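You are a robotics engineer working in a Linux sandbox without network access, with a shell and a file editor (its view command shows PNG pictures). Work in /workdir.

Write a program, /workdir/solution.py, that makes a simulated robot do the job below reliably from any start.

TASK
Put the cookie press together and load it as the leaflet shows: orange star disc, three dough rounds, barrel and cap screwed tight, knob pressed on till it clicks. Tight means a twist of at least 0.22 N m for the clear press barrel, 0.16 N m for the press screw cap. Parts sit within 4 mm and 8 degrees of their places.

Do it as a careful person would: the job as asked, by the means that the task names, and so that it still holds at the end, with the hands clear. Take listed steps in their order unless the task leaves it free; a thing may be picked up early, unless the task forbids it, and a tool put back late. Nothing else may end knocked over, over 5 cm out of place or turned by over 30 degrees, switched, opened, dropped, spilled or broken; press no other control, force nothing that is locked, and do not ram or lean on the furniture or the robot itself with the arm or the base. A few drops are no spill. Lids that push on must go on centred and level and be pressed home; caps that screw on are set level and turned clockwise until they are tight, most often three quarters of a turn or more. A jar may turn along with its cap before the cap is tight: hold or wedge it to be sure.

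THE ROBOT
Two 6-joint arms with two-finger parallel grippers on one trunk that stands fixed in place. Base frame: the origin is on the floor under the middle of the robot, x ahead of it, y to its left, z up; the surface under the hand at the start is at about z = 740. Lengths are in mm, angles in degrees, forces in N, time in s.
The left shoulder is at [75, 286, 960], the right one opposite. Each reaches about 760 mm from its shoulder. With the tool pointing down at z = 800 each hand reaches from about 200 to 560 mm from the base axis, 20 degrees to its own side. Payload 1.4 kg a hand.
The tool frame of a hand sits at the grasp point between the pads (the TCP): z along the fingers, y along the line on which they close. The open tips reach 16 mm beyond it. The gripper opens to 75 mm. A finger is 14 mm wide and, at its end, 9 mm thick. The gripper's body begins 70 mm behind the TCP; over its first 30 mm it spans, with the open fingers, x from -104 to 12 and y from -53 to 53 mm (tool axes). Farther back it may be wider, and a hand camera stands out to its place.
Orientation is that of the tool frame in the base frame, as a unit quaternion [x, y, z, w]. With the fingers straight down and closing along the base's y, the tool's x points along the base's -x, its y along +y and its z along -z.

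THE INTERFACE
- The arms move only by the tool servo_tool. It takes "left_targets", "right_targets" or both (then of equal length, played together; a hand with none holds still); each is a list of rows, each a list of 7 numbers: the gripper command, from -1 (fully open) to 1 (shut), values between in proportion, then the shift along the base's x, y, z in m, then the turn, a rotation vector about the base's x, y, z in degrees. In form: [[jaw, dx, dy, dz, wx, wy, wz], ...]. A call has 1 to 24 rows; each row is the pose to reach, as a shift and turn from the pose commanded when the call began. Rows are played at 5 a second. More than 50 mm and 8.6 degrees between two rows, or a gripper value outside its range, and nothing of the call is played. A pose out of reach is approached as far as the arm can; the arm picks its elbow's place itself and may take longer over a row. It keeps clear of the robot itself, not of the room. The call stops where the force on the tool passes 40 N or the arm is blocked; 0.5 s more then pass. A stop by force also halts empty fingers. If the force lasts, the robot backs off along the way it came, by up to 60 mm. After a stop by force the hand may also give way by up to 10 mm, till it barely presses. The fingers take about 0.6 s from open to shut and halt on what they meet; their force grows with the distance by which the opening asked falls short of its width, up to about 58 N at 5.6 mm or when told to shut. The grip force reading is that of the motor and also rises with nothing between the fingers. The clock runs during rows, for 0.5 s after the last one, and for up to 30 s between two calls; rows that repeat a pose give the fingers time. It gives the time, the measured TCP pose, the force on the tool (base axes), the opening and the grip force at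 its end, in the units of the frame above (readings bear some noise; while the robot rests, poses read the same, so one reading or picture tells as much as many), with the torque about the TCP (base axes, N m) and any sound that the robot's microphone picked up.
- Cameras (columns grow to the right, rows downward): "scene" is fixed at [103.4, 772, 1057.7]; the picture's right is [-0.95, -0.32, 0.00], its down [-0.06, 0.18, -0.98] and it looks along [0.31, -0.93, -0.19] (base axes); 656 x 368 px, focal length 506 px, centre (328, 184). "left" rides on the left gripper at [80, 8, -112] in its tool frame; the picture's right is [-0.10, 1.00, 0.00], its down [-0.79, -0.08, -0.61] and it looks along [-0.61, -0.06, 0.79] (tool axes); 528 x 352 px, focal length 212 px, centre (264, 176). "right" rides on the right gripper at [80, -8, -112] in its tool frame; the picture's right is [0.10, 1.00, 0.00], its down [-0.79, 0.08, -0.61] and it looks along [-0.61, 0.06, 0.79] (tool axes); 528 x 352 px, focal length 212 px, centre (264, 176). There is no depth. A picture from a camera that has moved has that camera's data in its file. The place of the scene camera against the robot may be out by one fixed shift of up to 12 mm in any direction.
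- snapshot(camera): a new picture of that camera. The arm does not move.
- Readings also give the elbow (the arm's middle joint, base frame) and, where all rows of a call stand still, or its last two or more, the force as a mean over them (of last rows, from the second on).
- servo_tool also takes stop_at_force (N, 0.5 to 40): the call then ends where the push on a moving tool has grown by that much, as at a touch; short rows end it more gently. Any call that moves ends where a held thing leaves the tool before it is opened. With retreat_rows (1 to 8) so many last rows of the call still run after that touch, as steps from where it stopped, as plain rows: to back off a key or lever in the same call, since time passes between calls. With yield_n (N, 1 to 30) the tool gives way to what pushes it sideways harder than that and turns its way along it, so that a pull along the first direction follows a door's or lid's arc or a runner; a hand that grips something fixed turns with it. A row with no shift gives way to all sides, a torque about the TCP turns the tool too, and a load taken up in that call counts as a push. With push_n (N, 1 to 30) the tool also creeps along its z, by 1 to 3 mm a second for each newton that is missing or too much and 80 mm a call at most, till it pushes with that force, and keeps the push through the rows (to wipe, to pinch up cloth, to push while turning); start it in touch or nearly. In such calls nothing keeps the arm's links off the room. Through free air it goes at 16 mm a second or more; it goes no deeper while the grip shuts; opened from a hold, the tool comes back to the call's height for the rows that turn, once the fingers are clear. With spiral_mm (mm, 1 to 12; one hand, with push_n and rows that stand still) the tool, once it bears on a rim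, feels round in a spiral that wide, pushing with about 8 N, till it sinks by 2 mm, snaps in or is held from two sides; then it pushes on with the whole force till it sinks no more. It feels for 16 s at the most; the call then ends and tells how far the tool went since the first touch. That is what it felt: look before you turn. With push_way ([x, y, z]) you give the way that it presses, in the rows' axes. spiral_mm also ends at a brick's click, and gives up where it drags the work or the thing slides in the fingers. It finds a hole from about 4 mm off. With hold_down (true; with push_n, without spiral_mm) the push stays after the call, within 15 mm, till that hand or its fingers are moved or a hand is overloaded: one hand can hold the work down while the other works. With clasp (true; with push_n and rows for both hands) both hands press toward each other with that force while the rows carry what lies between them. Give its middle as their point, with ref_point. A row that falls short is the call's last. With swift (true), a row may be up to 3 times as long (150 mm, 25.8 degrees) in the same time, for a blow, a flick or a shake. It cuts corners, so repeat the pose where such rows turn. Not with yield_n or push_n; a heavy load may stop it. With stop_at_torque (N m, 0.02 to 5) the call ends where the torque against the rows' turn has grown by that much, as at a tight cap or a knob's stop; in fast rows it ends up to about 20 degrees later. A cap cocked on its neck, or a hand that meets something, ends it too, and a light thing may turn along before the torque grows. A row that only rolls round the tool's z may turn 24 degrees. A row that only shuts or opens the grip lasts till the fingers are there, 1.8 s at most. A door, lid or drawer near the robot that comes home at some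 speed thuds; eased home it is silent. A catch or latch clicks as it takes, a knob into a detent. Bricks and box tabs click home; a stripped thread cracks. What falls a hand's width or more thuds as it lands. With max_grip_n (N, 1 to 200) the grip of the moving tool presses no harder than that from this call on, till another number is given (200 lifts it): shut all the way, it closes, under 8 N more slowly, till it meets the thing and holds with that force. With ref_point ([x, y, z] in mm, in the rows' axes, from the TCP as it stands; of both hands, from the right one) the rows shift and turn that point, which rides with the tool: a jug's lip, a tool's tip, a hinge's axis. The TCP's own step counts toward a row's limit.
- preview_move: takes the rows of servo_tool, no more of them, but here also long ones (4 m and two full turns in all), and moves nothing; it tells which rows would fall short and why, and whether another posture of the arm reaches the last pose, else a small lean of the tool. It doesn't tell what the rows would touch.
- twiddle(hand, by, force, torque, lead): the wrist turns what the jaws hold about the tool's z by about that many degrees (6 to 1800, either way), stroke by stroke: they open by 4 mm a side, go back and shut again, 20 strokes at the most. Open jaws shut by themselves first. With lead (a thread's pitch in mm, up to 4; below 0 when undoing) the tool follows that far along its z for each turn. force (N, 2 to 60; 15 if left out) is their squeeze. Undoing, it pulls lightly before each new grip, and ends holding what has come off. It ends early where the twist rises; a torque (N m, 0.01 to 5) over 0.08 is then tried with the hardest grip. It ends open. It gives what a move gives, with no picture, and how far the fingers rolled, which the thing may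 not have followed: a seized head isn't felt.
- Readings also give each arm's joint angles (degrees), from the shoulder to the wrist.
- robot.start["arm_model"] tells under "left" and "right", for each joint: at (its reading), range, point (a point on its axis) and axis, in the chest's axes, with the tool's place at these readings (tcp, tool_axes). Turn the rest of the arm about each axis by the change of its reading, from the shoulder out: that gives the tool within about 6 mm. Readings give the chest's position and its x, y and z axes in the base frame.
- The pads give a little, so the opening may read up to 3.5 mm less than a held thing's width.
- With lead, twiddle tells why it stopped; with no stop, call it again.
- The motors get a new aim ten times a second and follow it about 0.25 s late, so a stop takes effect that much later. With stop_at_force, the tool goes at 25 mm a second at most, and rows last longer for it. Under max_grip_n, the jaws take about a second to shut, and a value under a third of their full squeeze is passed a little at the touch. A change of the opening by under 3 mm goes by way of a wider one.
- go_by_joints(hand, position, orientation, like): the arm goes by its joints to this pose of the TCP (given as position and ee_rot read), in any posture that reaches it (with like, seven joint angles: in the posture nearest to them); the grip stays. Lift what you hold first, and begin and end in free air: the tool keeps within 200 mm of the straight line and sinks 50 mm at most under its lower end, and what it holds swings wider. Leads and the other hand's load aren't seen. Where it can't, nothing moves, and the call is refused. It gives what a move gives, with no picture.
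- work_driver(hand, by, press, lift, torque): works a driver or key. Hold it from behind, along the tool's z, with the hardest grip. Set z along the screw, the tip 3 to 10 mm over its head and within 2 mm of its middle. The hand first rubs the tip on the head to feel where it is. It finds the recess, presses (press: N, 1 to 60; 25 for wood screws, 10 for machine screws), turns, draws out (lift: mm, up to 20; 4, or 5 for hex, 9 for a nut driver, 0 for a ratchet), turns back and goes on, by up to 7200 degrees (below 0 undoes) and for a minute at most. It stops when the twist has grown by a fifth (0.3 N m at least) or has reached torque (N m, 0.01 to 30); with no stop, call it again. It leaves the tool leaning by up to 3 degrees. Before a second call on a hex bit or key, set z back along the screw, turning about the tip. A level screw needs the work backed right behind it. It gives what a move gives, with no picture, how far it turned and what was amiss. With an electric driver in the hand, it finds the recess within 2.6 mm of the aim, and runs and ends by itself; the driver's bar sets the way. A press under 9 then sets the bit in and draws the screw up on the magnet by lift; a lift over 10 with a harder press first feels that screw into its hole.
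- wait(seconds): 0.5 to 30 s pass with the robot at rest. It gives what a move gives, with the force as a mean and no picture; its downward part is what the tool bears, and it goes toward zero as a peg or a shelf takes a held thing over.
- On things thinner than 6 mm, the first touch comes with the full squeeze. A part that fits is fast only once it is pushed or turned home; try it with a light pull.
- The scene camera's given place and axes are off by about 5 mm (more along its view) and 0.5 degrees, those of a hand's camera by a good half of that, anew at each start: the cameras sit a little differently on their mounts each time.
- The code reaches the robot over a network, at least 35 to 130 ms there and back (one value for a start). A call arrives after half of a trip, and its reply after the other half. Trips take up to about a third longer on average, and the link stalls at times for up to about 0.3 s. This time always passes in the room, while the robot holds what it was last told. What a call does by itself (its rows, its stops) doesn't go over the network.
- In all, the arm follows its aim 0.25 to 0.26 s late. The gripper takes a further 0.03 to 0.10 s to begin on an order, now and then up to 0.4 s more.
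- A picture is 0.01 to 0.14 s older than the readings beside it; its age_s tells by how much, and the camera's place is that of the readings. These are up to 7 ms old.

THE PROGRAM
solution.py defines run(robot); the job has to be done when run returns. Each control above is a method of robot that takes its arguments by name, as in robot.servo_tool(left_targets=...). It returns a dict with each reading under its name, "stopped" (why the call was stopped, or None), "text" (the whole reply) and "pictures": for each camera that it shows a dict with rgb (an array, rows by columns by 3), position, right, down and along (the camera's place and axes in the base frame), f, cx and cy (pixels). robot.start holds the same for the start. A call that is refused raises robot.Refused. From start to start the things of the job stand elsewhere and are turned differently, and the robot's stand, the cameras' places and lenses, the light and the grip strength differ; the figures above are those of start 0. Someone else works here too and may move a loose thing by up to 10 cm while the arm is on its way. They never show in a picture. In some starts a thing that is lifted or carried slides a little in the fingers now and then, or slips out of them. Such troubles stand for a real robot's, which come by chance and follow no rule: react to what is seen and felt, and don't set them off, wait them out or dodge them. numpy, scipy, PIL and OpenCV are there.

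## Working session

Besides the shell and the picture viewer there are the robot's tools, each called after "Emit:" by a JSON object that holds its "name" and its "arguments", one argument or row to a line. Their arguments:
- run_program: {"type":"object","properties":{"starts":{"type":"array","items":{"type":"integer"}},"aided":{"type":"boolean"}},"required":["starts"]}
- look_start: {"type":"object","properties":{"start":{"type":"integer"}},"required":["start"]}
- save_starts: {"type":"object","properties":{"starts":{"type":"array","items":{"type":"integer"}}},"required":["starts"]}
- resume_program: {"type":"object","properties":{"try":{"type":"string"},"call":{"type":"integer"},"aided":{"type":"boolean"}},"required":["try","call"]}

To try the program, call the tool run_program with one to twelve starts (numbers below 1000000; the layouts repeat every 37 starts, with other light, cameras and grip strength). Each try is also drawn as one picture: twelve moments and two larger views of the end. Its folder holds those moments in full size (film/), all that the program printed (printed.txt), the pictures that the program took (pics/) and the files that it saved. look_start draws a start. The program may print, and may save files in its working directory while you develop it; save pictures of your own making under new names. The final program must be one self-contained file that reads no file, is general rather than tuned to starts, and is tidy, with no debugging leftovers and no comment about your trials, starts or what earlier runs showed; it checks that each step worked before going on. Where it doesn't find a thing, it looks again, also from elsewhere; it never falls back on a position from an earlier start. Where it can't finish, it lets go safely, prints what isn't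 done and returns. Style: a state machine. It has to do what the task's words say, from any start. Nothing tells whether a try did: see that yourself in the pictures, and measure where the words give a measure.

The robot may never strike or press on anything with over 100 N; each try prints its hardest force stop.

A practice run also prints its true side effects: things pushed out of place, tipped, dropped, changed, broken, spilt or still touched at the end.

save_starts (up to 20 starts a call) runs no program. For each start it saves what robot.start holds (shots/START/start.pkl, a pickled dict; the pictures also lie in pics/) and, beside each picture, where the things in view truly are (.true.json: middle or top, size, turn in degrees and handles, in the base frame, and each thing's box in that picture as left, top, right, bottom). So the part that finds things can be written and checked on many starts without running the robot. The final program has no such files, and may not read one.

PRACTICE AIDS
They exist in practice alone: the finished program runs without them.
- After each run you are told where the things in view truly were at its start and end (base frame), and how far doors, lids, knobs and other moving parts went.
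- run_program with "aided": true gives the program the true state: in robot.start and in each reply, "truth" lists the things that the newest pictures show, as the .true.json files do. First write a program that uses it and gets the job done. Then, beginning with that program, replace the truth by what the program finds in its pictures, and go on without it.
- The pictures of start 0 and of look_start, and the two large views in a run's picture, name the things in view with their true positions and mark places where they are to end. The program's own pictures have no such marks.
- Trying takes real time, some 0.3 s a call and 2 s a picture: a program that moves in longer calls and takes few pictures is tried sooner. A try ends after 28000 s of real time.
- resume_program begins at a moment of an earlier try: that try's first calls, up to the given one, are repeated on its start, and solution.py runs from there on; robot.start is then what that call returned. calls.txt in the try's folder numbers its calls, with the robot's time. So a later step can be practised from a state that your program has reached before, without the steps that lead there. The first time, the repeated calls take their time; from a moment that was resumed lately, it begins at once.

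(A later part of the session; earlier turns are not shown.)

```bash
cd /workdir; cat src/g_job.py
```

```text
# ---------------------------------------------------------------- the job

class Step(NamedTuple):
    """A part's place in the press.

    Heights are those of its foot over the table: where it ends up, where it meets the press when
    it is off centre, and how low it gets in the hand. It is lined up from gap above the mouth, and
    goes in with its far edge dipped by lean. twist is what it is screwed to, in N m.
    """
    kind: Kind
    seat: float
    mouth: float
    release: float
    gap: float = 32.0
    lean: float = 0.0
    twist: float = 0.0


STEPS = (Step(DISC, 8, 32, 25, gap=48, lean=20), Step(BARREL, 13, 24, 17.5, twist=0.22),
         Step(COCOA, 13, 108, 98), Step(VANILLA, 37, 108, 98), Step(COCOA, 61, 108, 98),
         Step(PLUNGER, 85, 108, 88), Step(CAP, 96, 175, 101, gap=24, twist=0.16), Step(KNOB, 165, 175, 165, gap=24))

# The pitches of the hand, and those at which its camera judges distances well.
PITCHES = (*range(0, 56, 5), -5, -10, -20, -30)
STEEP = range(0, 26, 5)

# Poses of the left hand (x, y, z, yaw, pitch); the right one's are mirrored.
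PARK = (230, 390, 1000, 25, 0)
LOOKOUTS = ((330, 300, 990, 0, 0), (400, 260, 980, -5, 30), (470, 130, 930, -100, 15),
            (350, 70, 980, -35, 25), (270, 90, 960, -60, -5), (400, 10, 920, 30, 5), (300, 150, 910, 10, 12))


def mirrored(hand, x, y, z, yaw, pitch):
    return np.array([x, y * hand.side, z], float), attitude(yaw * hand.side, pitch)


class Job:
    """The state machine. Each state is a method that returns the next one.

    survey, place_ring, and then for each step:
        fetch, line_up, insert, inspect, advance
    with tuck and feel_disc for the disc, and run_down and tighten for the screw parts; then finish.
    A state that raises Trouble leads to recover and set_upright, and from there back to the stage
    that was reached, or to give_up.
    """

    TRIES = 8

    def __init__(self, robot):
        self.link = Link(robot)
        self.hands = Hand(self.link, "left", 1), Hand(self.link, "right", -1)
        self.world = World([hand.arm for hand in self.hands])
        self.planner = Planner(self.world)
        self.hand = self.main = self.hands[1]
        self.press = self.before = self.part = self.carrying = None
        self.stage, self.swing, self.site = self.survey, 0.0, None
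        self.done = self.troubles = self.misses = self.moves = self.flips = self.rounds = 0

    @property
    def step(self):
        return STEPS[self.done]

    def run(self):
        state = self.stage
        while state:
            try:
                state = state()
            except Exception as trouble:
                print(f"{state.__name__}: {trouble}")
                self.troubles += 1
                state = self.recover if self.troubles < self.TRIES else self.give_up

    # ------------------------------------------------------------ getting about and looking

    def other(self, hand):
        return self.hands[hand is self.hands[0]]

    def travel(self, hand, tcp, axes):
        goal = hand.reaches(tcp, axes, -1)
        if goal is None:
            raise Trouble(f"the {hand.name} arm can't reach far enough")
        hand.follow(self.planner.way(hand, goal))

    def park(self, hand):
        self.travel(hand, *mirrored(hand, *PARK))

    def use(self, hand):
        """Go on with this hand, with the other one out of the way."""
        if hand is not self.hand:
            self.park(self.hand)
            self.hand = hand
        return hand

    def scout(self, hand):
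        """Pictures from the lookouts that are clear; each round has other ones."""
        self.use(hand).open()
        shift = 30 * turn(100 * self.rounds * UP)[:, 0] * (self.rounds > 0)
        for lookout in LOOKOUTS:
            tcp, axes = mirrored(hand, *lookout)
            if self.planner.strain(hand, [(tcp + shift, axes)], 75, self.planner.obstacles(), 25) == 0:
                self.travel(hand, tcp + shift, axes)
                yield hand.look()

    def tour(self):
        """Pictures from all over the table."""
        self.rounds += 1
        for hand in (self.hand, self.other(self.hand)):
            yield from self.scout(hand)

    def seek(self, thing):
        """Look for a thing that has left its place; if it stands nowhere, it may have fallen over."""
        views = []
        for view in self.tour():
            views.append(view)
            if len(views) > 1 and self.world.trace(thing, views[-3:]):
                return
        thing.fallen = True
        raise Trouble(f"the {thing.kind.name} stands nowhere to be seen")

    def visit(self, thing, swing=0):
        """A picture of a thing from close above, or from as close as there is room."""
        height = thing.body.shape.height
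        for back in (85, 135, 185) if thing.fallen else (0,):
            above = Handling(height / 2 if thing.fallen else height + 20, back, 75, 0)
            _, grip = cheapest([self.planner.grip(
                hand, thing, above, dict.fromkeys(PITCHES, 4 * (hand is not self.hand)), swing) for hand in self.hands])
            if grip:
                self.use(grip.hand).open()
                self.travel(grip.hand, *grip.lookout(thing.body, HOVER / 2))
                break
        return self.hand.look()

    def confirm(self, view, thing):
        """Whether a thing is still at its place; if not, find out where it went."""
        if view.load is None:
            self.world.learn(view)
        before = thing.body
        if self.world.measure(view, thing):
            return apart(before.foot, thing.body.foot) < 5
        if thing.fallen:
            self.retrieve(thing)
        elif not self.world.trace(thing, [view], 140):
            if view.load is not None:
                raise Trouble(f"the {thing.kind.name} has left its place")
            self.seek(thing)
        self.planner.ground(thing)
        return False

    def retrieve(self, thing):
        """Find a thing that has fallen, and see from several sides how it lies."""
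        thing.fallen, views = True, []
        for _ in range(4):
            before = thing.body
            views += [self.visit(thing, swing) for swing in (-60, 0, 60)]
            if not self.world.examine(thing, views, 100):
                views += self.tour()
                if not self.world.examine(thing, views, 1000):
                    break
            elif apart(before.middle, thing.body.middle) < 40:
                self.planner.ground(thing)
                thing.fallen = thing.body.askew
                return
        raise Trouble(f"the {thing.kind.name} is nowhere to be seen")

    # ------------------------------------------------------------ handling

    def best_grip(self, thing, handling, place=None, heights=(0, 35), lean=0.0, choosy=False):
        """The best grip of either hand that can also hold a thing over this place, or over a free one."""
        found = [(50 if choosy else math.inf, None)]
        for hand in self.hands:
            goal = next(self.planner.spots(thing, hand, self.main), None) if place is None else place
            if goal is not None:
                surcharges = {pitch + lean: 4 * (hand is not self.hand) - lean + self.planner.delivery(
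                    hand, handling.load(thing.kind.shape, pitch), goal, heights, self.press)[0]
                    for pitch in (STEEP if choosy else PITCHES)}
                found.append(self.planner.grip(hand, thing, handling, surcharges))
        return cheapest(found)[1]

    def press_grip(self):
        """The grip for putting the next part into the press: a good one, till the part has been moved twice."""
        step = self.step
        heights = step.release, step.mouth + step.gap
        return self.best_grip(self.part, HANDLING[step.kind], self.press.body.foot, heights, step.lean, self.moves < 2)

    def screwing_grip(self):
        """A grip from straight above on the press's top part, with the wrist wound back."""
        handling = HANDLING[self.step.kind].raised(self.step.seat + 2)
        return Grip(self.main, self.main.facing(self.press.body.foot, WIND), handling)

    def righting(self, thing, body):
        handling = HANDLING.get(thing.kind) or self.screwing_grip().handling
        return self.planner.righting(self.hands, thing, body, handling)

    def approach(self, thing, choose):
        """Hover at a thing in the way that choose gives, following it if it is moved meanwhile."""
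        for _ in range(6):
            grip = choose()
            if grip is None:
                raise Trouble(f"there is no way to take the {thing.kind.name}")
            hand = self.use(grip.hand)
            hand.open(grip.handling.opening)
            self.travel(hand, *grip.lookout(thing.body))
            pose = grip.pose(thing.body)
            if self.confirm(hand.look(), thing):
                self.world.unpin(thing)
                return grip
            self.planner.failed.append(pose)
        raise Trouble(f"the {thing.kind.name} doesn't stay put")

    def take(self, thing, choose):
        """Grip a thing in the way that choose gives."""
        grip = self.approach(thing, choose)
        hand, pose = grip.hand, grip.pose(thing.body)
        self.planner.failed.append(pose)
        hand.glide(*grip.pose(thing.body, 28), 12)
        hand.glide(*pose, 5)
        if np.linalg.norm(hand.pose[0] - pose[0]) > 9:
            raise Trouble(f"the fingers didn't get to the {thing.kind.name}")
        hand.settle(*pose, within=1.5)
        hand.grip(grip.handling.force)
        if not -4.5 < hand.width - grip.handling.width < 1.5 + thing.doubt:
            raise Trouble(f"the fingers missed the {thing.kind.name}")
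        self.planner.failed.pop()
        return grip

    def lift(self, thing, grip):
        """See how a thing that was just gripped sits in the fingers, and raise it."""
        hand = grip.hand
        held = thing.body.within(*hand.pose)
        axes = attitude(0, pitch_of(held)).T
        point = (held.foot + grip.handling.height * held.axes[:, 2]) * [1, 0, 1]
        hand.load = Body(held.shape, point - grip.handling.height * axes[:, 2], axes)
        across = grip.axes[:, 1]
        twists = shifts((across, 2), (np.cross(across, UP), 7))
        hand.load = hand.look().fit(hand.carried, twists, held=True)[0].within(*hand.pose)
        self.world.things.remove(thing)
        self.carrying = thing
        hand.glide(hand.pose[0] + 12 * UP, grip.axes, 6)
        hand.glide(*grip.pose(thing.body, HOVER))

    def let_go(self, hand, push=5, play=26):
        """Ease off this push, open and go back."""
        hand.nudge(push * UP)
        hand.open(hand.width + play)
        self.carrying = None
        hand.withdraw(HOVER)

    def landings(self, thing, wanted):
        """Places, swings and leans for setting the load down; left lying, it must be easy to stand up next."""
        def sequel(pose):
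            cost = self.righting(thing, hand.load.placed(*pose))[0]
            return cost if cost < 90 else math.inf

        hand = self.hand
        for lean in release_leans(thing.body):
            for place in itertools.chain(wanted, self.planner.spots(thing, hand, self.main)):
                _, swing = self.planner.delivery(hand, stand_in(hand.load, lean), place, (0, 35),
                                                 sequel=sequel if lean > 50 else None)
                if swing is not None:
                    yield place, swing, lean

    def set_down(self, *wanted):
        """Stand the load on the table, at the wanted place or else at a free one close by."""
        hand, thing = self.hand, self.carrying
        thing.body = Body(thing.body.shape, hand.carried.foot, thing.body.axes)
        for place, swing, lean in self.landings(thing, wanted):
            self.travel(hand, *upright(hand, stand_in(hand.load, lean), place + 35 * UP, swing))
            hand.inspect_load()
            hand.glide(*upright(hand, stand_in(hand.load, lean), place + 12 * UP, swing), 6)
            hand.sink(12)
            if hand.carried.base[2] < TABLE + 10:
                break
            hand.withdraw(HOVER)
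        else:
            raise Trouble(f"the {thing.kind.name} can't be set down")
        self.stand(thing, hand.carried.middle)
        if hand.carried.tilt > 50:
            thing.body = hand.carried
        self.let_go(hand)
        if thing.fallen:
            self.retrieve(thing)
        else:
            self.confirm(hand.look(), thing)

    def stand(self, thing, point):
        """Enter a thing as standing on the table under a point."""
        thing.body = Body(thing.kind.shape, [point[0], point[1], TABLE])
        self.world.things.append(thing)
        self.planner.ground(thing)

    def hold_over(self, thing, load, heights):
        """Hold a load at the last of these heights over a thing, and see whether that is still there."""
        hand = self.hand
        _, self.swing = self.planner.delivery(hand, load, thing.body.foot, heights, thing)
        if self.swing is None:
            raise Trouble(f"the load can't be brought to the {thing.kind.name}")
        self.travel(hand, *upright(hand, load, thing.body.foot + heights[-1] * UP, self.swing))
        return self.confirm(hand.inspect_load(), thing)

    def leaned(self):
        """A body that stands upright when the load leans as the step asks."""
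        return self.hand.load.moved(np.append(np.zeros(3), -self.step.lean * LEFT))

    def over_press(self, height, out=0.0):
        """The tool's pose with the load so high over the press, and so far beyond its middle."""
        tcp, axes = upright(self.hand, self.leaned(), self.press.body.foot + height * UP, self.swing)
        return tcp + out * np.cross(axes[:, 1], UP), axes

    def shift_press(self, point):
        """Take the press to have been dragged to under a point."""
        self.world.unpin(self.press)
        self.press.body = Body(self.press.kind.shape, [point[0], point[1], TABLE])

    def restack(self, height=None):
        """Have the press's shape show the step's part at this height, or not at all."""
        self.world.unpin(self.press)
        self.press.kind = self.before if height is None else self.before.topped(self.step.kind, height)
        self.press.body = Body(self.press.kind.shape, self.press.body.foot)

    # ------------------------------------------------------------ states

    def survey(self):
        """Look over the table with both hands and find all the parts."""
        for hand in self.hands:
            views = list(self.scout(hand))
            hand.calibrate(views)
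            self.world.views += views
        self.rounds += 1
        self.world.take_stock()
        missing = [kind.name for kind in self.world.missing() if kind not in (BLUE, YELLOW)]
        if missing:
            raise Trouble(f"not found: {', '.join(missing)}")
        self.planner.map_table()
        self.press = next(thing for thing in self.world.things if thing.kind is RING)
        self.stage = self.place_ring
        return self.stage

    def place_ring(self):
        """Have the ring stand where both hands can work at it."""
        ring = self.press
        self.site, self.main = self.planner.site(ring, self.hands)
        if apart(self.site, ring.body.foot) > 2 * CELL:
            if self.best_grip(ring, HANDLING[RING], self.site) is None:
                self.part = ring
                return self.relocate
            self.lift(ring, self.take(ring, lambda: self.best_grip(ring, HANDLING[RING], self.site)))
            self.set_down(self.site)
        self.stage = self.fetch
        return self.stage

    def fetch(self):
        """Pick up the next part."""
        parts = [thing for thing in self.world.things if thing.kind is self.step.kind]
        self.part = min(parts, key=lambda thing: apart(thing.body.foot, self.press.body.foot))
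        self.before, self.misses = self.press.kind, 0
        if self.part.doubt > 1 or self.press_grip() is None:
            return self.relocate
        self.lift(self.part, self.take(self.part, self.press_grip))
        return self.line_up

    def relocate(self):
        """Move a part that stands unevenly or far out to a place where it can be gripped well."""
        part, handling = self.part, HANDLING[RING if self.part is self.press else self.part.kind]
        if self.moves > 4:
            raise Trouble(f"there is no good place for the {part.kind.name}")
        if self.best_grip(part, handling) is None and part.body.shape.height > 20:
            handling = handling.stretched()
        if self.best_grip(part, handling) is None:
            return self.make_room
        self.lift(part, self.take(part, lambda: self.best_grip(part, handling)))
        self.set_down()
        self.moves += 1
        return self.stage

    def make_room(self):
        """Get at a part that can't be gripped, by moving a tall neighbour or else by sliding it."""
        for thing in self.world.things:
            if thing.kind in (BARREL, PLUNGER) and 0 < apart(thing.body.foot, self.part.body.foot) < 130:
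                if self.best_grip(thing, HANDLING[thing.kind]):
                    self.part = thing
                    return self.relocate
        if self.part.body.shape.height > 25:
            raise Trouble(f"there is no way to take the {self.part.kind.name}")
        return self.draw_near

    def draw_near(self):
        """Press the fingertips on a flat part that is too far out to grip, and slide it closer."""
        part = self.part
        grip = self.approach(part, lambda: self.planner.rake(part, self.hands))
        hand = grip.hand
        hand.glide(*grip.pose(part.body), 8)
        hand.sink(10)
        back = hand.facing(part.body.foot)[:, 0]
        hand.servo([(distance * back, np.zeros(3)) for distance in range(3, 67, 3)])
        hand.withdraw(HOVER)
        if self.confirm(hand.look(), part):
            raise Trouble(f"the {part.kind.name} didn't come closer")
        return self.stage

    def line_up(self):
        """Hold the part just over the press, centred on it by the camera."""
        hand, step, press = self.hand, self.step, self.press
        heights = step.release, step.mouth + step.gap
        if self.planner.delivery(hand, self.leaned(), press.body.foot, heights, press)[1] is None:
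            heights = step.release, step.mouth + 16
        if not self.hold_over(press, self.leaned(), heights):
            self.misses += 1
            if self.misses > 4:
                raise Trouble("the press doesn't stay put")
            return self.line_up
        pose = self.over_press(step.mouth + 6, -2 if step.lean else 0)
        hand.glide(*pose, 5)
        hand.settle(*pose)
        return self.insert

    def insert(self):
        """Let the part sink into its place, and tell by how low it gets whether it has gone in."""
        hand, step = self.hand, self.step
        self.world.unpin(self.press)
        self.link.heard = ""
        hand.sink(max(4, hand.carried.foot[2] - TABLE - step.release))
        height = hand.carried.foot[2] - TABLE
        if self.press_home(hand) if step.kind is KNOB else height < step.release + 4 or self.has_caught(hand):
            self.stage = self.inspect
            if step.lean:
                return self.tuck
            self.let_go(hand, 9 if step.kind is KNOB else 5)
            return self.stage
        if abs(height - step.mouth) < 6:
            hand.deepen(height - step.mouth)
        hand.glide(*self.over_press(step.mouth + 14), 6)
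        self.misses += 1
        if self.misses > 2:
            raise Trouble(f"the {step.kind.name} doesn't go in")
        return self.line_up

    def tuck(self):
        """Draw the ring along by the disc's dipped edge, which centres the two, and let the disc fall in."""
        hand = self.hand
        height = hand.carried.foot[2] - TABLE + 2.5
        hand.ease_off()
        hand.glide(*self.over_press(height, 7), 1.5)
        self.shift_press(hand.carried.middle)
        self.let_go(hand, 0, 7)
        return self.inspect

    def press_home(self, hand):
        """Press the knob harder, once it is over the stem; True if it has clicked."""
        for force in (14, 24):
            if "snap" not in self.link.heard and hand.carried.foot[2] - TABLE < self.step.mouth - 1:
                hand.sink(5, force)
        return "snap" in self.link.heard

    def has_caught(self, hand):
        """Whether a screw part is on its thread after all, in which case the press rises with it."""
        if not self.step.twist:
            return False
        tcp, axes = hand.pose
        for _ in range(2):
            hand.glide(tcp + 32 * UP, axes, 6)
        body, quality = self.world.match(hand.inspect_load(), self.press.kind, self.press.body, 7)
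        if quality > World.SURE and apart(body.foot, self.press.body.foot) < 5:
            return False
        hand.sink(32)
        return abs(hand.carried.foot[2] - TABLE - self.step.release) < 4

    def inspect(self):
        """See that the part is at its place, and look for it on the table if it isn't."""
        step, press = self.step, self.press
        height = step.release if step.twist else step.seat
        self.restack(height)
        view = self.visit(press)
        self.world.learn(view)
        self.world.measure(view, press)
        body = Body(step.kind.shape, press.body.foot + height * UP)
        if step.kind in (DISC, COCOA, VANILLA):
            there = view.filling(body, press.body.foot + step.mouth * UP) is step.kind
        else:
            twists = np.vstack([level_shifts(2), shifts((UP, 3))])
            there = view.fit(body, twists, [Body(self.before.shape, press.body.foot)])[1] > 0.3
        if there:
            self.stage = self.run_down if step.twist else self.feel_disc if step.kind is DISC else self.advance
            return self.stage
        self.restack()
        if self.confirm(view, press):
            self.part.body = Body(step.kind.shape, press.body.foot)
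            self.retrieve(self.part)
            self.world.things.append(self.part)
            self.stage = self.fetch
        self.restack(height if self.stage == self.inspect else None)
        raise Trouble(f"the {step.kind.name} isn't at its place")

    def feel_disc(self):
        """Feel with two spread fingertips, turned one way and then across, whether the disc lies flat."""
        hand, top = self.use(self.main), self.step.seat + DISC.shape.height + TIP
        foot, obstacles = self.press.body.foot, self.planner.obstacles(self.press)
        ways = {swing: [(foot + (top + gap) * UP, hand.facing(foot, swing)) for gap in (30, 16, 0)]
                for swing in Planner.SWINGS}
        costs = {swing: self.planner.strain(hand, poses, 18, obstacles, 12) for swing, poses in ways.items()}
        hand.open(18)
        flat = True
        for wanted in (-45, 45):
            swing = min(ways, key=lambda other: costs[other] + abs(other - wanted) / 4)
            if costs[swing] == math.inf:
                raise Trouble("the fingers can't get at the disc")
            above, near, _ = ways[swing]
            self.travel(hand, *above)
            hand.glide(*near, 8)
            hand.sink(16)
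            flat = flat and hand.pose[0][2] - TABLE < top + 4
            hand.glide(*above, 8)
        hand.withdraw(25)
        self.stage = self.advance if flat else self.free_disc
        if not flat:
            raise Trouble("the disc doesn't lie flat")
        return self.stage

    def free_disc(self):
        """Lower the ring over the knob, whose top lifts the jammed disc and lets it settle flat."""
        def choose():
            return self.best_grip(ring, HANDLING[RING], knob.body.foot, (13, 115), choosy=self.moves < 2)

        ring, origin = self.press, self.press.body.foot
        knob = self.part = next(thing for thing in self.world.things if thing.kind is KNOB)
        if knob.doubt > 1 or choose() is None:
            return self.relocate
        self.lift(ring, self.take(ring, choose))
        hand = self.hand
        if self.hold_over(knob, hand.load, (13, 115)):
            pose = upright(hand, hand.load, knob.body.foot + 34 * UP, self.swing)
            hand.glide(*pose, 5)
            hand.settle(*pose)
            hand.glide(pose[0] - 21 * UP, pose[1], 3)
            hand.glide(pose[0] + 20 * UP, pose[1], 3)
            self.stage = self.inspect
        self.set_down(origin)
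        return self.stage

    def run_down(self):
        """Screw the part most of the way down while the press stands on the table."""
        for _ in range(2):
            hand = self.take(self.press, self.screwing_grip).hand
            for _ in range(2):
                hand.screw(WIND, 14, push_n=8, push_way=list(-UP))
            self.shift_press(hand.pose[0])
            self.let_go(hand, 9)
        self.restack(self.step.seat + 1)
        self.stage = self.tighten
        return self.stage

    def tighten(self):
        """Lift the press, hold its ring with the other hand and turn the part till it is tight."""
        hand, holder = self.main, self.other(self.main)
        self.lift(self.press, self.take(self.press, self.screwing_grip))
        origin = self.press.body.foot
        place, pitch = self.planner.meeting(hand, holder)
        self.travel(hand, *upright(hand, hand.load, place, WIND))
        hand.inspect_load()
        self.hold_ring(holder, hand.carried, pitch)
        tight = self.twist(hand)
        self.free_ring(holder)
        if tight:
            self.restack(self.step.seat)
            self.stage = self.advance
        self.set_down(origin)
        if not tight:
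            raise Trouble(f"the {self.step.kind.name} isn't tight yet")
        return self.stage

    def hold_ring(self, holder, press, pitch):
        ring = press.foot + 12 * UP
        axes = holder.facing(ring, 0, pitch)
        holder.open()
        self.world.things.append(Thing(self.press.kind, press))
        try:
            self.travel(holder, ring - 90 * axes[:, 2], axes)
        finally:
            self.world.things.pop()
        holder.glide(ring - 50 * axes[:, 2], axes)
        holder.glide(ring - 4 * axes[:, 2], axes, 5)
        holder.settle(ring - 4 * axes[:, 2], axes, within=1.5)
        holder.grip(200)
        if not -4.5 < holder.width - HANDLING[RING].width < 1.5:
            raise Trouble("the fingers missed the ring")

    def free_ring(self, holder):
        holder.open()
        tcp, axes = holder.pose
        holder.glide(tcp - 86 * axes[:, 2], axes)
        self.park(holder)

    def twist(self, hand):
        """Turn clockwise as far as the wrist goes; True once the torque is well past the step's."""
        def left():
            return WIND + hand.side * hand.q[5]

        friction = 0.0
        while left() > 5:
            angle = min(66.0, left())
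            if not hand.screw(angle, int(angle / 3), stop_at_torque=0.15):
                break
            friction = np.clip(hand.reading("torque")[2], 0.05, 0.2)
        while left() > -4:
            hand.screw(2.5, rest=1)
            if hand.reading("torque")[2] > self.step.twist + 0.25 + max(friction, 0.05):
                return True
        return False

    def advance(self):
        """Go on to the next step; a ring that has strayed is put right before the barrel goes on."""
        strayed = self.step.kind is DISC and apart(self.site, self.press.body.foot) > 35
        self.done, self.troubles, self.moves = self.done + 1, 0, 0
        self.planner.failed.clear()
        self.stage = self.place_ring if strayed else self.fetch if self.done < len(STEPS) else self.finish
        return self.stage

    def finish(self):
        """See that the press still stands, and take the hands away."""
        self.confirm(self.visit(self.press), self.press)
        self.park(self.hand)

    def recover(self):
        """Free the hands, stand on the table what they hold, find what they lost and try again."""
        hand, holder = self.hand, self.other(self.hand)
        if apart(holder.pose[0], hand.pose[0]) < 150:
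            self.free_ring(holder)
        if hand.load is not None:
            self.set_down()
        else:
            hand.open(hand.width + 26)
            hand.withdraw(HOVER)
        if self.carrying:
            thing, self.carrying = self.carrying, None
            if thing is not self.press and apart(hand.lost.foot, self.press.body.foot) < 15:
                self.stage = self.inspect
                return self.stage
            self.stand(thing, hand.lost.middle)
            thing.fallen = True
        for thing in self.world.things:
            if thing.fallen:
                self.retrieve(thing)
        if self.press:
            self.confirm(self.visit(self.press), self.press)
        return self.set_upright

    def set_upright(self):
        """Turn a toppled part up by a quarter turn of the hand, till all of them stand."""
        thing = next((thing for thing in self.world.things if thing.fallen), None)
        if thing is None:
            return self.stage
        self.flips += 1
        if self.flips > 12:
            raise Trouble(f"the {thing.kind.name} keeps falling over")
        self.lift(thing, self.take(thing, lambda: self.righting(thing, thing.body)[1]))
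        self.set_down()
        return self.set_upright

    def give_up(self):
        """Let go of everything safely, and tell what isn't done."""
            self.recover()
            if self.hand.load is not None:
                self.hand.sink(self.hand.carried.foot[2] - TABLE)
                self.let_go(self.hand)
            self.park(self.hand)
        print("not done:", ", ".join(step.kind.name for step in STEPS[self.done:]) or "the last look at the press")


def run(robot):
    Job(robot).run()
```

Emit:
{"name": "run_program", "arguments": {
  "starts": [6,23],
  "aided": true
}}

```text
start 6: the program ran to its end; ended at 514 s after 240 calls; force stops 0; side effects: none; picture: runs/066_start6/film.png
truly, at the start (base frame, mm): press foot ring middle [416.0, -41.0, 752.0], turned 37.0 degrees; orange star disc middle [368.0, 114.0, 760.0], turned -90.0 degrees; cocoa dough round middle [293.0, -53.0, 752.0], turned 28.0 degrees; vanilla dough round middle [432.0, -221.0, 752.0], turned 165.0 degrees; cocoa dough round middle [339.0, 219.0, 752.0], turned 18.0 degrees; press plunger middle [499.0, 13.0, 785.0], turned -91.0 degrees; clear press barrel middle [534.0, -218.0, 787.0], turned -16.0 degrees; press screw cap middle [548.0, -107.0, 748.0], turned 85.0 degrees; red press knob middle [594.0, 198.0, 754.0], turned -65.0 degrees; yellow flower disc middle [288.0, 114.0, 760.0], turned -90.0 degrees; wooden disc rest middle [368.0, 114.0, 749.0], turned -90.0 degrees; clear square lid middle [333.0, -422.0, 760.0], turned -90.0 degrees; blue clover disc middle [448.0, 114.0, 760.0], turned -90.0 degrees; clear gift box middle [333.0, -622.0, 758.0], turned -90.0 degrees; brown carton middle [288.0, 364.0, 754.0], turned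 -86.0 degrees; red divider strip middle [466.0, -527.0, 760.0], turned -90.0 degrees
truly, at the end (base frame, mm): press foot ring middle [495.0, 200.0, 752.0], turned -150.0 degrees; orange star disc middle [494.0, 201.0, 750.0], turned 151.0 degrees; cocoa dough round middle [293.0, -53.0, 752.0], turned 28.0 degrees; vanilla dough round middle [432.0, -221.0, 752.0], turned 165.0 degrees; cocoa dough round middle [339.0, 219.0, 752.0], turned 18.0 degrees; press plunger middle [499.0, 13.0, 785.0], turned -91.0 degrees; clear press barrel middle [495.0, 200.0, 800.0], turned 131.0 degrees; press screw cap middle [548.0, -107.0, 748.0], turned 85.0 degrees; red press knob middle [594.0, 198.0, 754.0], turned -65.0 degrees; blue clover disc middle [448.0, 114.0, 760.0], turned -90.0 degrees; wooden disc rest middle [368.0, 114.0, 749.0], turned -90.0 degrees; green carton middle [508.0, 364.0, 754.0], turned -87.0 degrees; yellow carton middle [398.0, 364.0, 754.0], turned -95.0 degrees; yellow flower disc middle [288.0, 114.0, 760.0], turned -90.0 degrees; clear square lid middle [333.0, -422.0, 760.0], turned -90.0 degrees; brown carton middle [288.0, 364.0, 754.0], turned -86.0 degrees
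truly, parts that move: pink cookie mailer right inner wall turns from 90 (shut) to 0 (open) degrees: -0 at the start, -0 to -0 on the way, -0 at the end; pink cookie mailer right wall top turns from 90 (shut) to 0 (open) degrees: -0 at the start, -0 to -0 on the way, -0 at the end; pink cookie mailer right outer wall turns from 90 (shut) to 0 (open) degrees: -0 at the start, -0 to -0 on the way, -0 at the end; pink cookie mailer right front ear turns from 90 (shut) to 0 (open) degrees: -0 at the start, -0 to -0 on the way, -0 at the end
tighten: test drop
done 2 t 513.5 cpu 177 rss 246

start 23: the program ran to its end; ended at 433 s after 212 calls; force stops 0; side effects: order cocoa tipped; order cheese was pushed out of place; order cocoa was pushed out of place; picture: runs/066_start23/film.png
truly, at the start (base frame, mm): press foot ring middle [285.0, -76.0, 752.0], turned -103.0 degrees; orange star disc middle [344.0, 69.0, 760.0], turned -89.0 degrees; cocoa dough round middle [243.0, -272.0, 752.0], turned -140.0 degrees; vanilla dough round middle [455.0, -104.0, 752.0], turned -171.0 degrees; cocoa dough round middle [508.0, 117.0, 752.0], turned 69.0 degrees; press plunger middle [582.0, -72.0, 785.0], turned -16.0 degrees; clear press barrel middle [362.0, 242.0, 787.0], turned -123.0 degrees; press screw cap middle [528.0, -254.0, 748.0], turned 24.0 degrees; red press knob middle [355.0, 0.0, 754.0], turned 93.0 degrees; yellow flower disc middle [264.0, 68.0, 760.0], turned -89.0 degrees; wooden disc rest middle [344.0, 69.0, 749.0], turned -89.0 degrees; small white board middle [363.0, -186.0, 743.0], turned -90.0 degrees; blue clover disc middle [424.0, 70.0, 760.0], turned -89.0 degrees; brown carton middle [288.0, 314.0, 754.0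], turned -86.0 degrees; yellow carton middle [398.0, 314.0, 754.0], turned -95.0 degrees; green carton middle [508.0, 314.0, 754.0], turned -87.0 degrees
truly, at the end (base frame, mm): press foot ring middle [316.0, 222.0, 752.0], turned 156.0 degrees; orange star disc middle [316.0, 220.0, 750.0], turned -141.0 degrees; cocoa dough round middle [243.0, -272.0, 752.0], turned -140.0 degrees; vanilla dough round middle [455.0, -104.0, 752.0], turned -171.0 degrees; cocoa dough round middle [508.0, 117.0, 752.0], turned 69.0 degrees; press plunger middle [582.0, -72.0, 785.0], turned -16.0 degrees; clear press barrel middle [316.0, 222.0, 801.0], turned 30.0 degrees; press screw cap middle [528.0, -254.0, 748.0], turned 24.0 degrees; red press knob middle [355.0, 0.0, 754.0], turned 93.0 degrees; brown carton middle [326.0, 356.0, 760.0], turned 85.0 degrees; pink cookie mailer right inner wall middle [334.0, 441.0, 742.0], turned to -0.2 degrees (shut 90.0, open 0.0); clear square lid middle [333.0, -472.0, 760.0], turned -90.0 degrees; pink cookie mailer right outer wall middle [337.0, 504.0, 742.0], turned to 0.2 degrees (shut 90.0, open 0.0); yellow carton middle [443.0, 291.0, 754.0], turned -95.0 degrees; pink cookie mailer front wall middle [264.0, 631.0, 742.0], turned to 0.0 degrees (shut 90.0, open 0.0); small white board middle [363.0, -186.0, 743.0], turned -90.0 degrees
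truly, parts that move: pink cookie mailer right inner wall turns from 90 (shut) to 0 (open) degrees: -0 at the start, -0.2 to -0 on the way, -0.2 at the end; pink cookie mailer right wall top turns from 90 (shut) to 0 (open) degrees: -0 at the start, -0.1 to -0 on the way, -0.1 at the end; pink cookie mailer right outer wall turns from 90 (shut) to 0 (open) degrees: -0 at the start, -0 to 0.2 on the way, 0.2 at the end; pink cookie mailer right back ear turns from 90 (shut) to 0 (open) degrees: 0 at the start, 0 to 0 on the way, 0 at the end; pink cookie mailer right front ear turns from 90 (shut) to 0 (open) degrees: -0 at the start, -0 to -0 on the way, 0 at the end; pink cookie mailer front wall turns from 90 (shut) to 0 (open) degrees: 0 at the start, 0 to 0 on the way, 0 at the end
tighten: test drop
set_upright: the left arm was stopped on its way
recover: the left arm was stopped on its way
not done: barrel, cocoa round, vanilla round, cocoa round, plunger, cap, knob
done 1 t 433.2 cpu 129 rss 243
```

```bash
cd /workdir; ls runs/066_start23 | head -30; cat dev/brief.sh; f=$(ls runs/066_start23/*.txt); echo $f; grep -n "DROPPED" -A70 runs/066_start23/log*.txt | cut -c1-220 | head -120
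```

```text
calls.txt
film
film.png
job_125.pkl
job_141.pkl
job_169.pkl
job_192.pkl
job_30.pkl
job_73.pkl
job_99.pkl
log.txt
pics
printed.txt
recs.pkl
solution.py
# sh dev/brief.sh run from to : compact log lines between call numbers
awk -v a=$2 -v b=$3 '$1>=a && $1<=b' /workdir/runs/$1/log.txt | grep -v settle | sed -e 's/  */ /g' -e "s/'stop_at_force'/sf/;s/'stop_at_torque'/st/;s/'max_grip_n'/g/;s/'push_n'/p/;s/ {}//;s/measure //;s/stopped in row/stop/" | cut -c1-${4:-175}
runs/066_start23/calls.txt runs/066_start23/log.txt runs/066_start23/printed.txt
71:141 t266 DROPPED tilt 45 [367.7 -84.5 806.9]
72-141 t266 TROUBLE test drop
73-141 t266 RECOVER barrel
74-148 t276   EXAMINE press q0.26 [312.7 -82.4 767.3] T93 h177 true [353, -87, 769] y87 T93 z732 cpu 74 rss 214
75-154 t307   EXAMINE press q0.25 [311.7 -82.6 767.3] T93 h177 true [353, -87, 769] y87 T93 z732 cpu 120 rss 243
76-156 t340   measure press True q0.26 [366.2 -86.8 770.2] moved [ 0.1 -1.4  0. ] true [353, -87, 769] y87 T93 z732 
77-156 t340 SET_UPRIGHT barrel
78-161 t351   measure press True q0.32 [364.9 -86.2 770.2] moved [-1.3  0.7  0. ] true [353, -87, 769] y87 T93 z732 
79-163 t356   settle [ 0.  -0.4 -0.7] -> [ 0.  -0.4 -0.7] 0 calls
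80-164 t358    . l {'max_grip_n': 200} tcp [269.9 -79.8 772.3] yaw-4 F [ 0.3 -1.   0.6] Tz 0.03 w 46.7  
81-169 t368    . l {} foot [297.5 167.8 782.3] yaw64 F [-0.8  0.5 -0.8] Tz -0.01 w 46.7 stopped in row 3 (left hand): the arm was blocked; the commanded pose is now the measured  
82-169 t368 TROUBLE the left arm was stopped on its way
83-169 t368 RECOVER barrel
84-173 t375    . l {'push_n': 5.0} foot [304.3 180.5 795.3] yaw76 F [ 0.6  2.1 11.8] Tz -0.07 w 46.7  
85-173 t375   SUNK press to 55.3 want 0
86-176 t378    . l {} foot [323.5 176.6 799.2] yaw79 F [0.  0.  1.1] Tz 0.01 w 46.7 stopped in row 5 (left hand): the arm was blocked (forearm on something outside); the comm 
87-177 t380    . l {'push_n': 5.0} foot [323.2 176.9 798.5] yaw79 F [-2.2 -1.3  3.4] Tz -0.04 w 46.7  
88-177 t380   SUNK press to 58.5 want 0
89-181 t385    . l {'push_n': 5.0} foot [296.7 218.5 769.1] yaw83 F [ 1.2 -4.4  6.8] Tz -0.02 w 46.7  
90-181 t385   SUNK press to 29.1 want 0
91-186 t392    . l {'push_n': 5.0} foot [334.4 217.9 772.7] yaw86 F [-1.8 -0.2  5.5] Tz -0.03 w 46.7  
92-186 t392   SUNK press to 32.7 want 0
93-190 t399    . l {} foot [267.9 176.1 803.4] yaw71 F [0.5 0.9 0.8] Tz 0.01 w 46.7 stopped in row 7 (left hand): the arm was blocked (forearm on something outside); the comm 
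94-191 t400    . l {'push_n': 5.0} foot [267.9 176.  802.9] yaw71 F [-1.  -0.2  4.9] Tz -0.02 w 46.7  
95-191 t400   SUNK press to 62.9 want 0
96-192 t402    . l {} foot [299.3 184.9 786.4] yaw76 F [ 0.9 -0.1 -1.9] Tz 0.04 w 46.7 stopped in row 3 (left hand): the arm was blocked (forearm on something outside); the comm 
97-192 t402 TROUBLE the left arm was stopped on its way
98-192 t402 GIVE_UP barrel
99-192 t402 RECOVER barrel
100-196 t407    . l {'push_n': 5.0} foot [291.7 181.7 776.8] yaw76 F [-0.8 -0.7  8.4] Tz 0.02 w 46.7  
101-196 t407   SUNK press to 36.8 want 0
102-201 t413    . l {'push_n': 5.0} foot [333.7 177.6 776. ] yaw79 F [-0.3  0.3  8.4] Tz -0.01 w 46.7  
103-201 t413   SUNK press to 36.0 want 0
104-205 t419    . l {'push_n': 5.0} foot [289.6 219.8 778.9] yaw84 F [ 0.3 -1.8 10.8] Tz 0.02 w 46.7  
105-205 t419   SUNK press to 38.9 want 0
106-207 t423    . l {} foot [316.6 214.1 801.9] yaw81 F [-0.2 -0.2  1.6] Tz -0.03 w 46.7 stopped in row 9 (left hand): the arm was blocked (forearm on something outside); the comm 
107-207 t423 TROUBLE the left arm was stopped on its way
108-208 t426    . l {'push_n': 5.0} foot [316.7 214.2 802.2] yaw81 F [-2.  -1.3  5. ] Tz 0.05 w 46.7  
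109-208 t426   SUNK press to 62.2 want 0
110-212 t433 END 1
```

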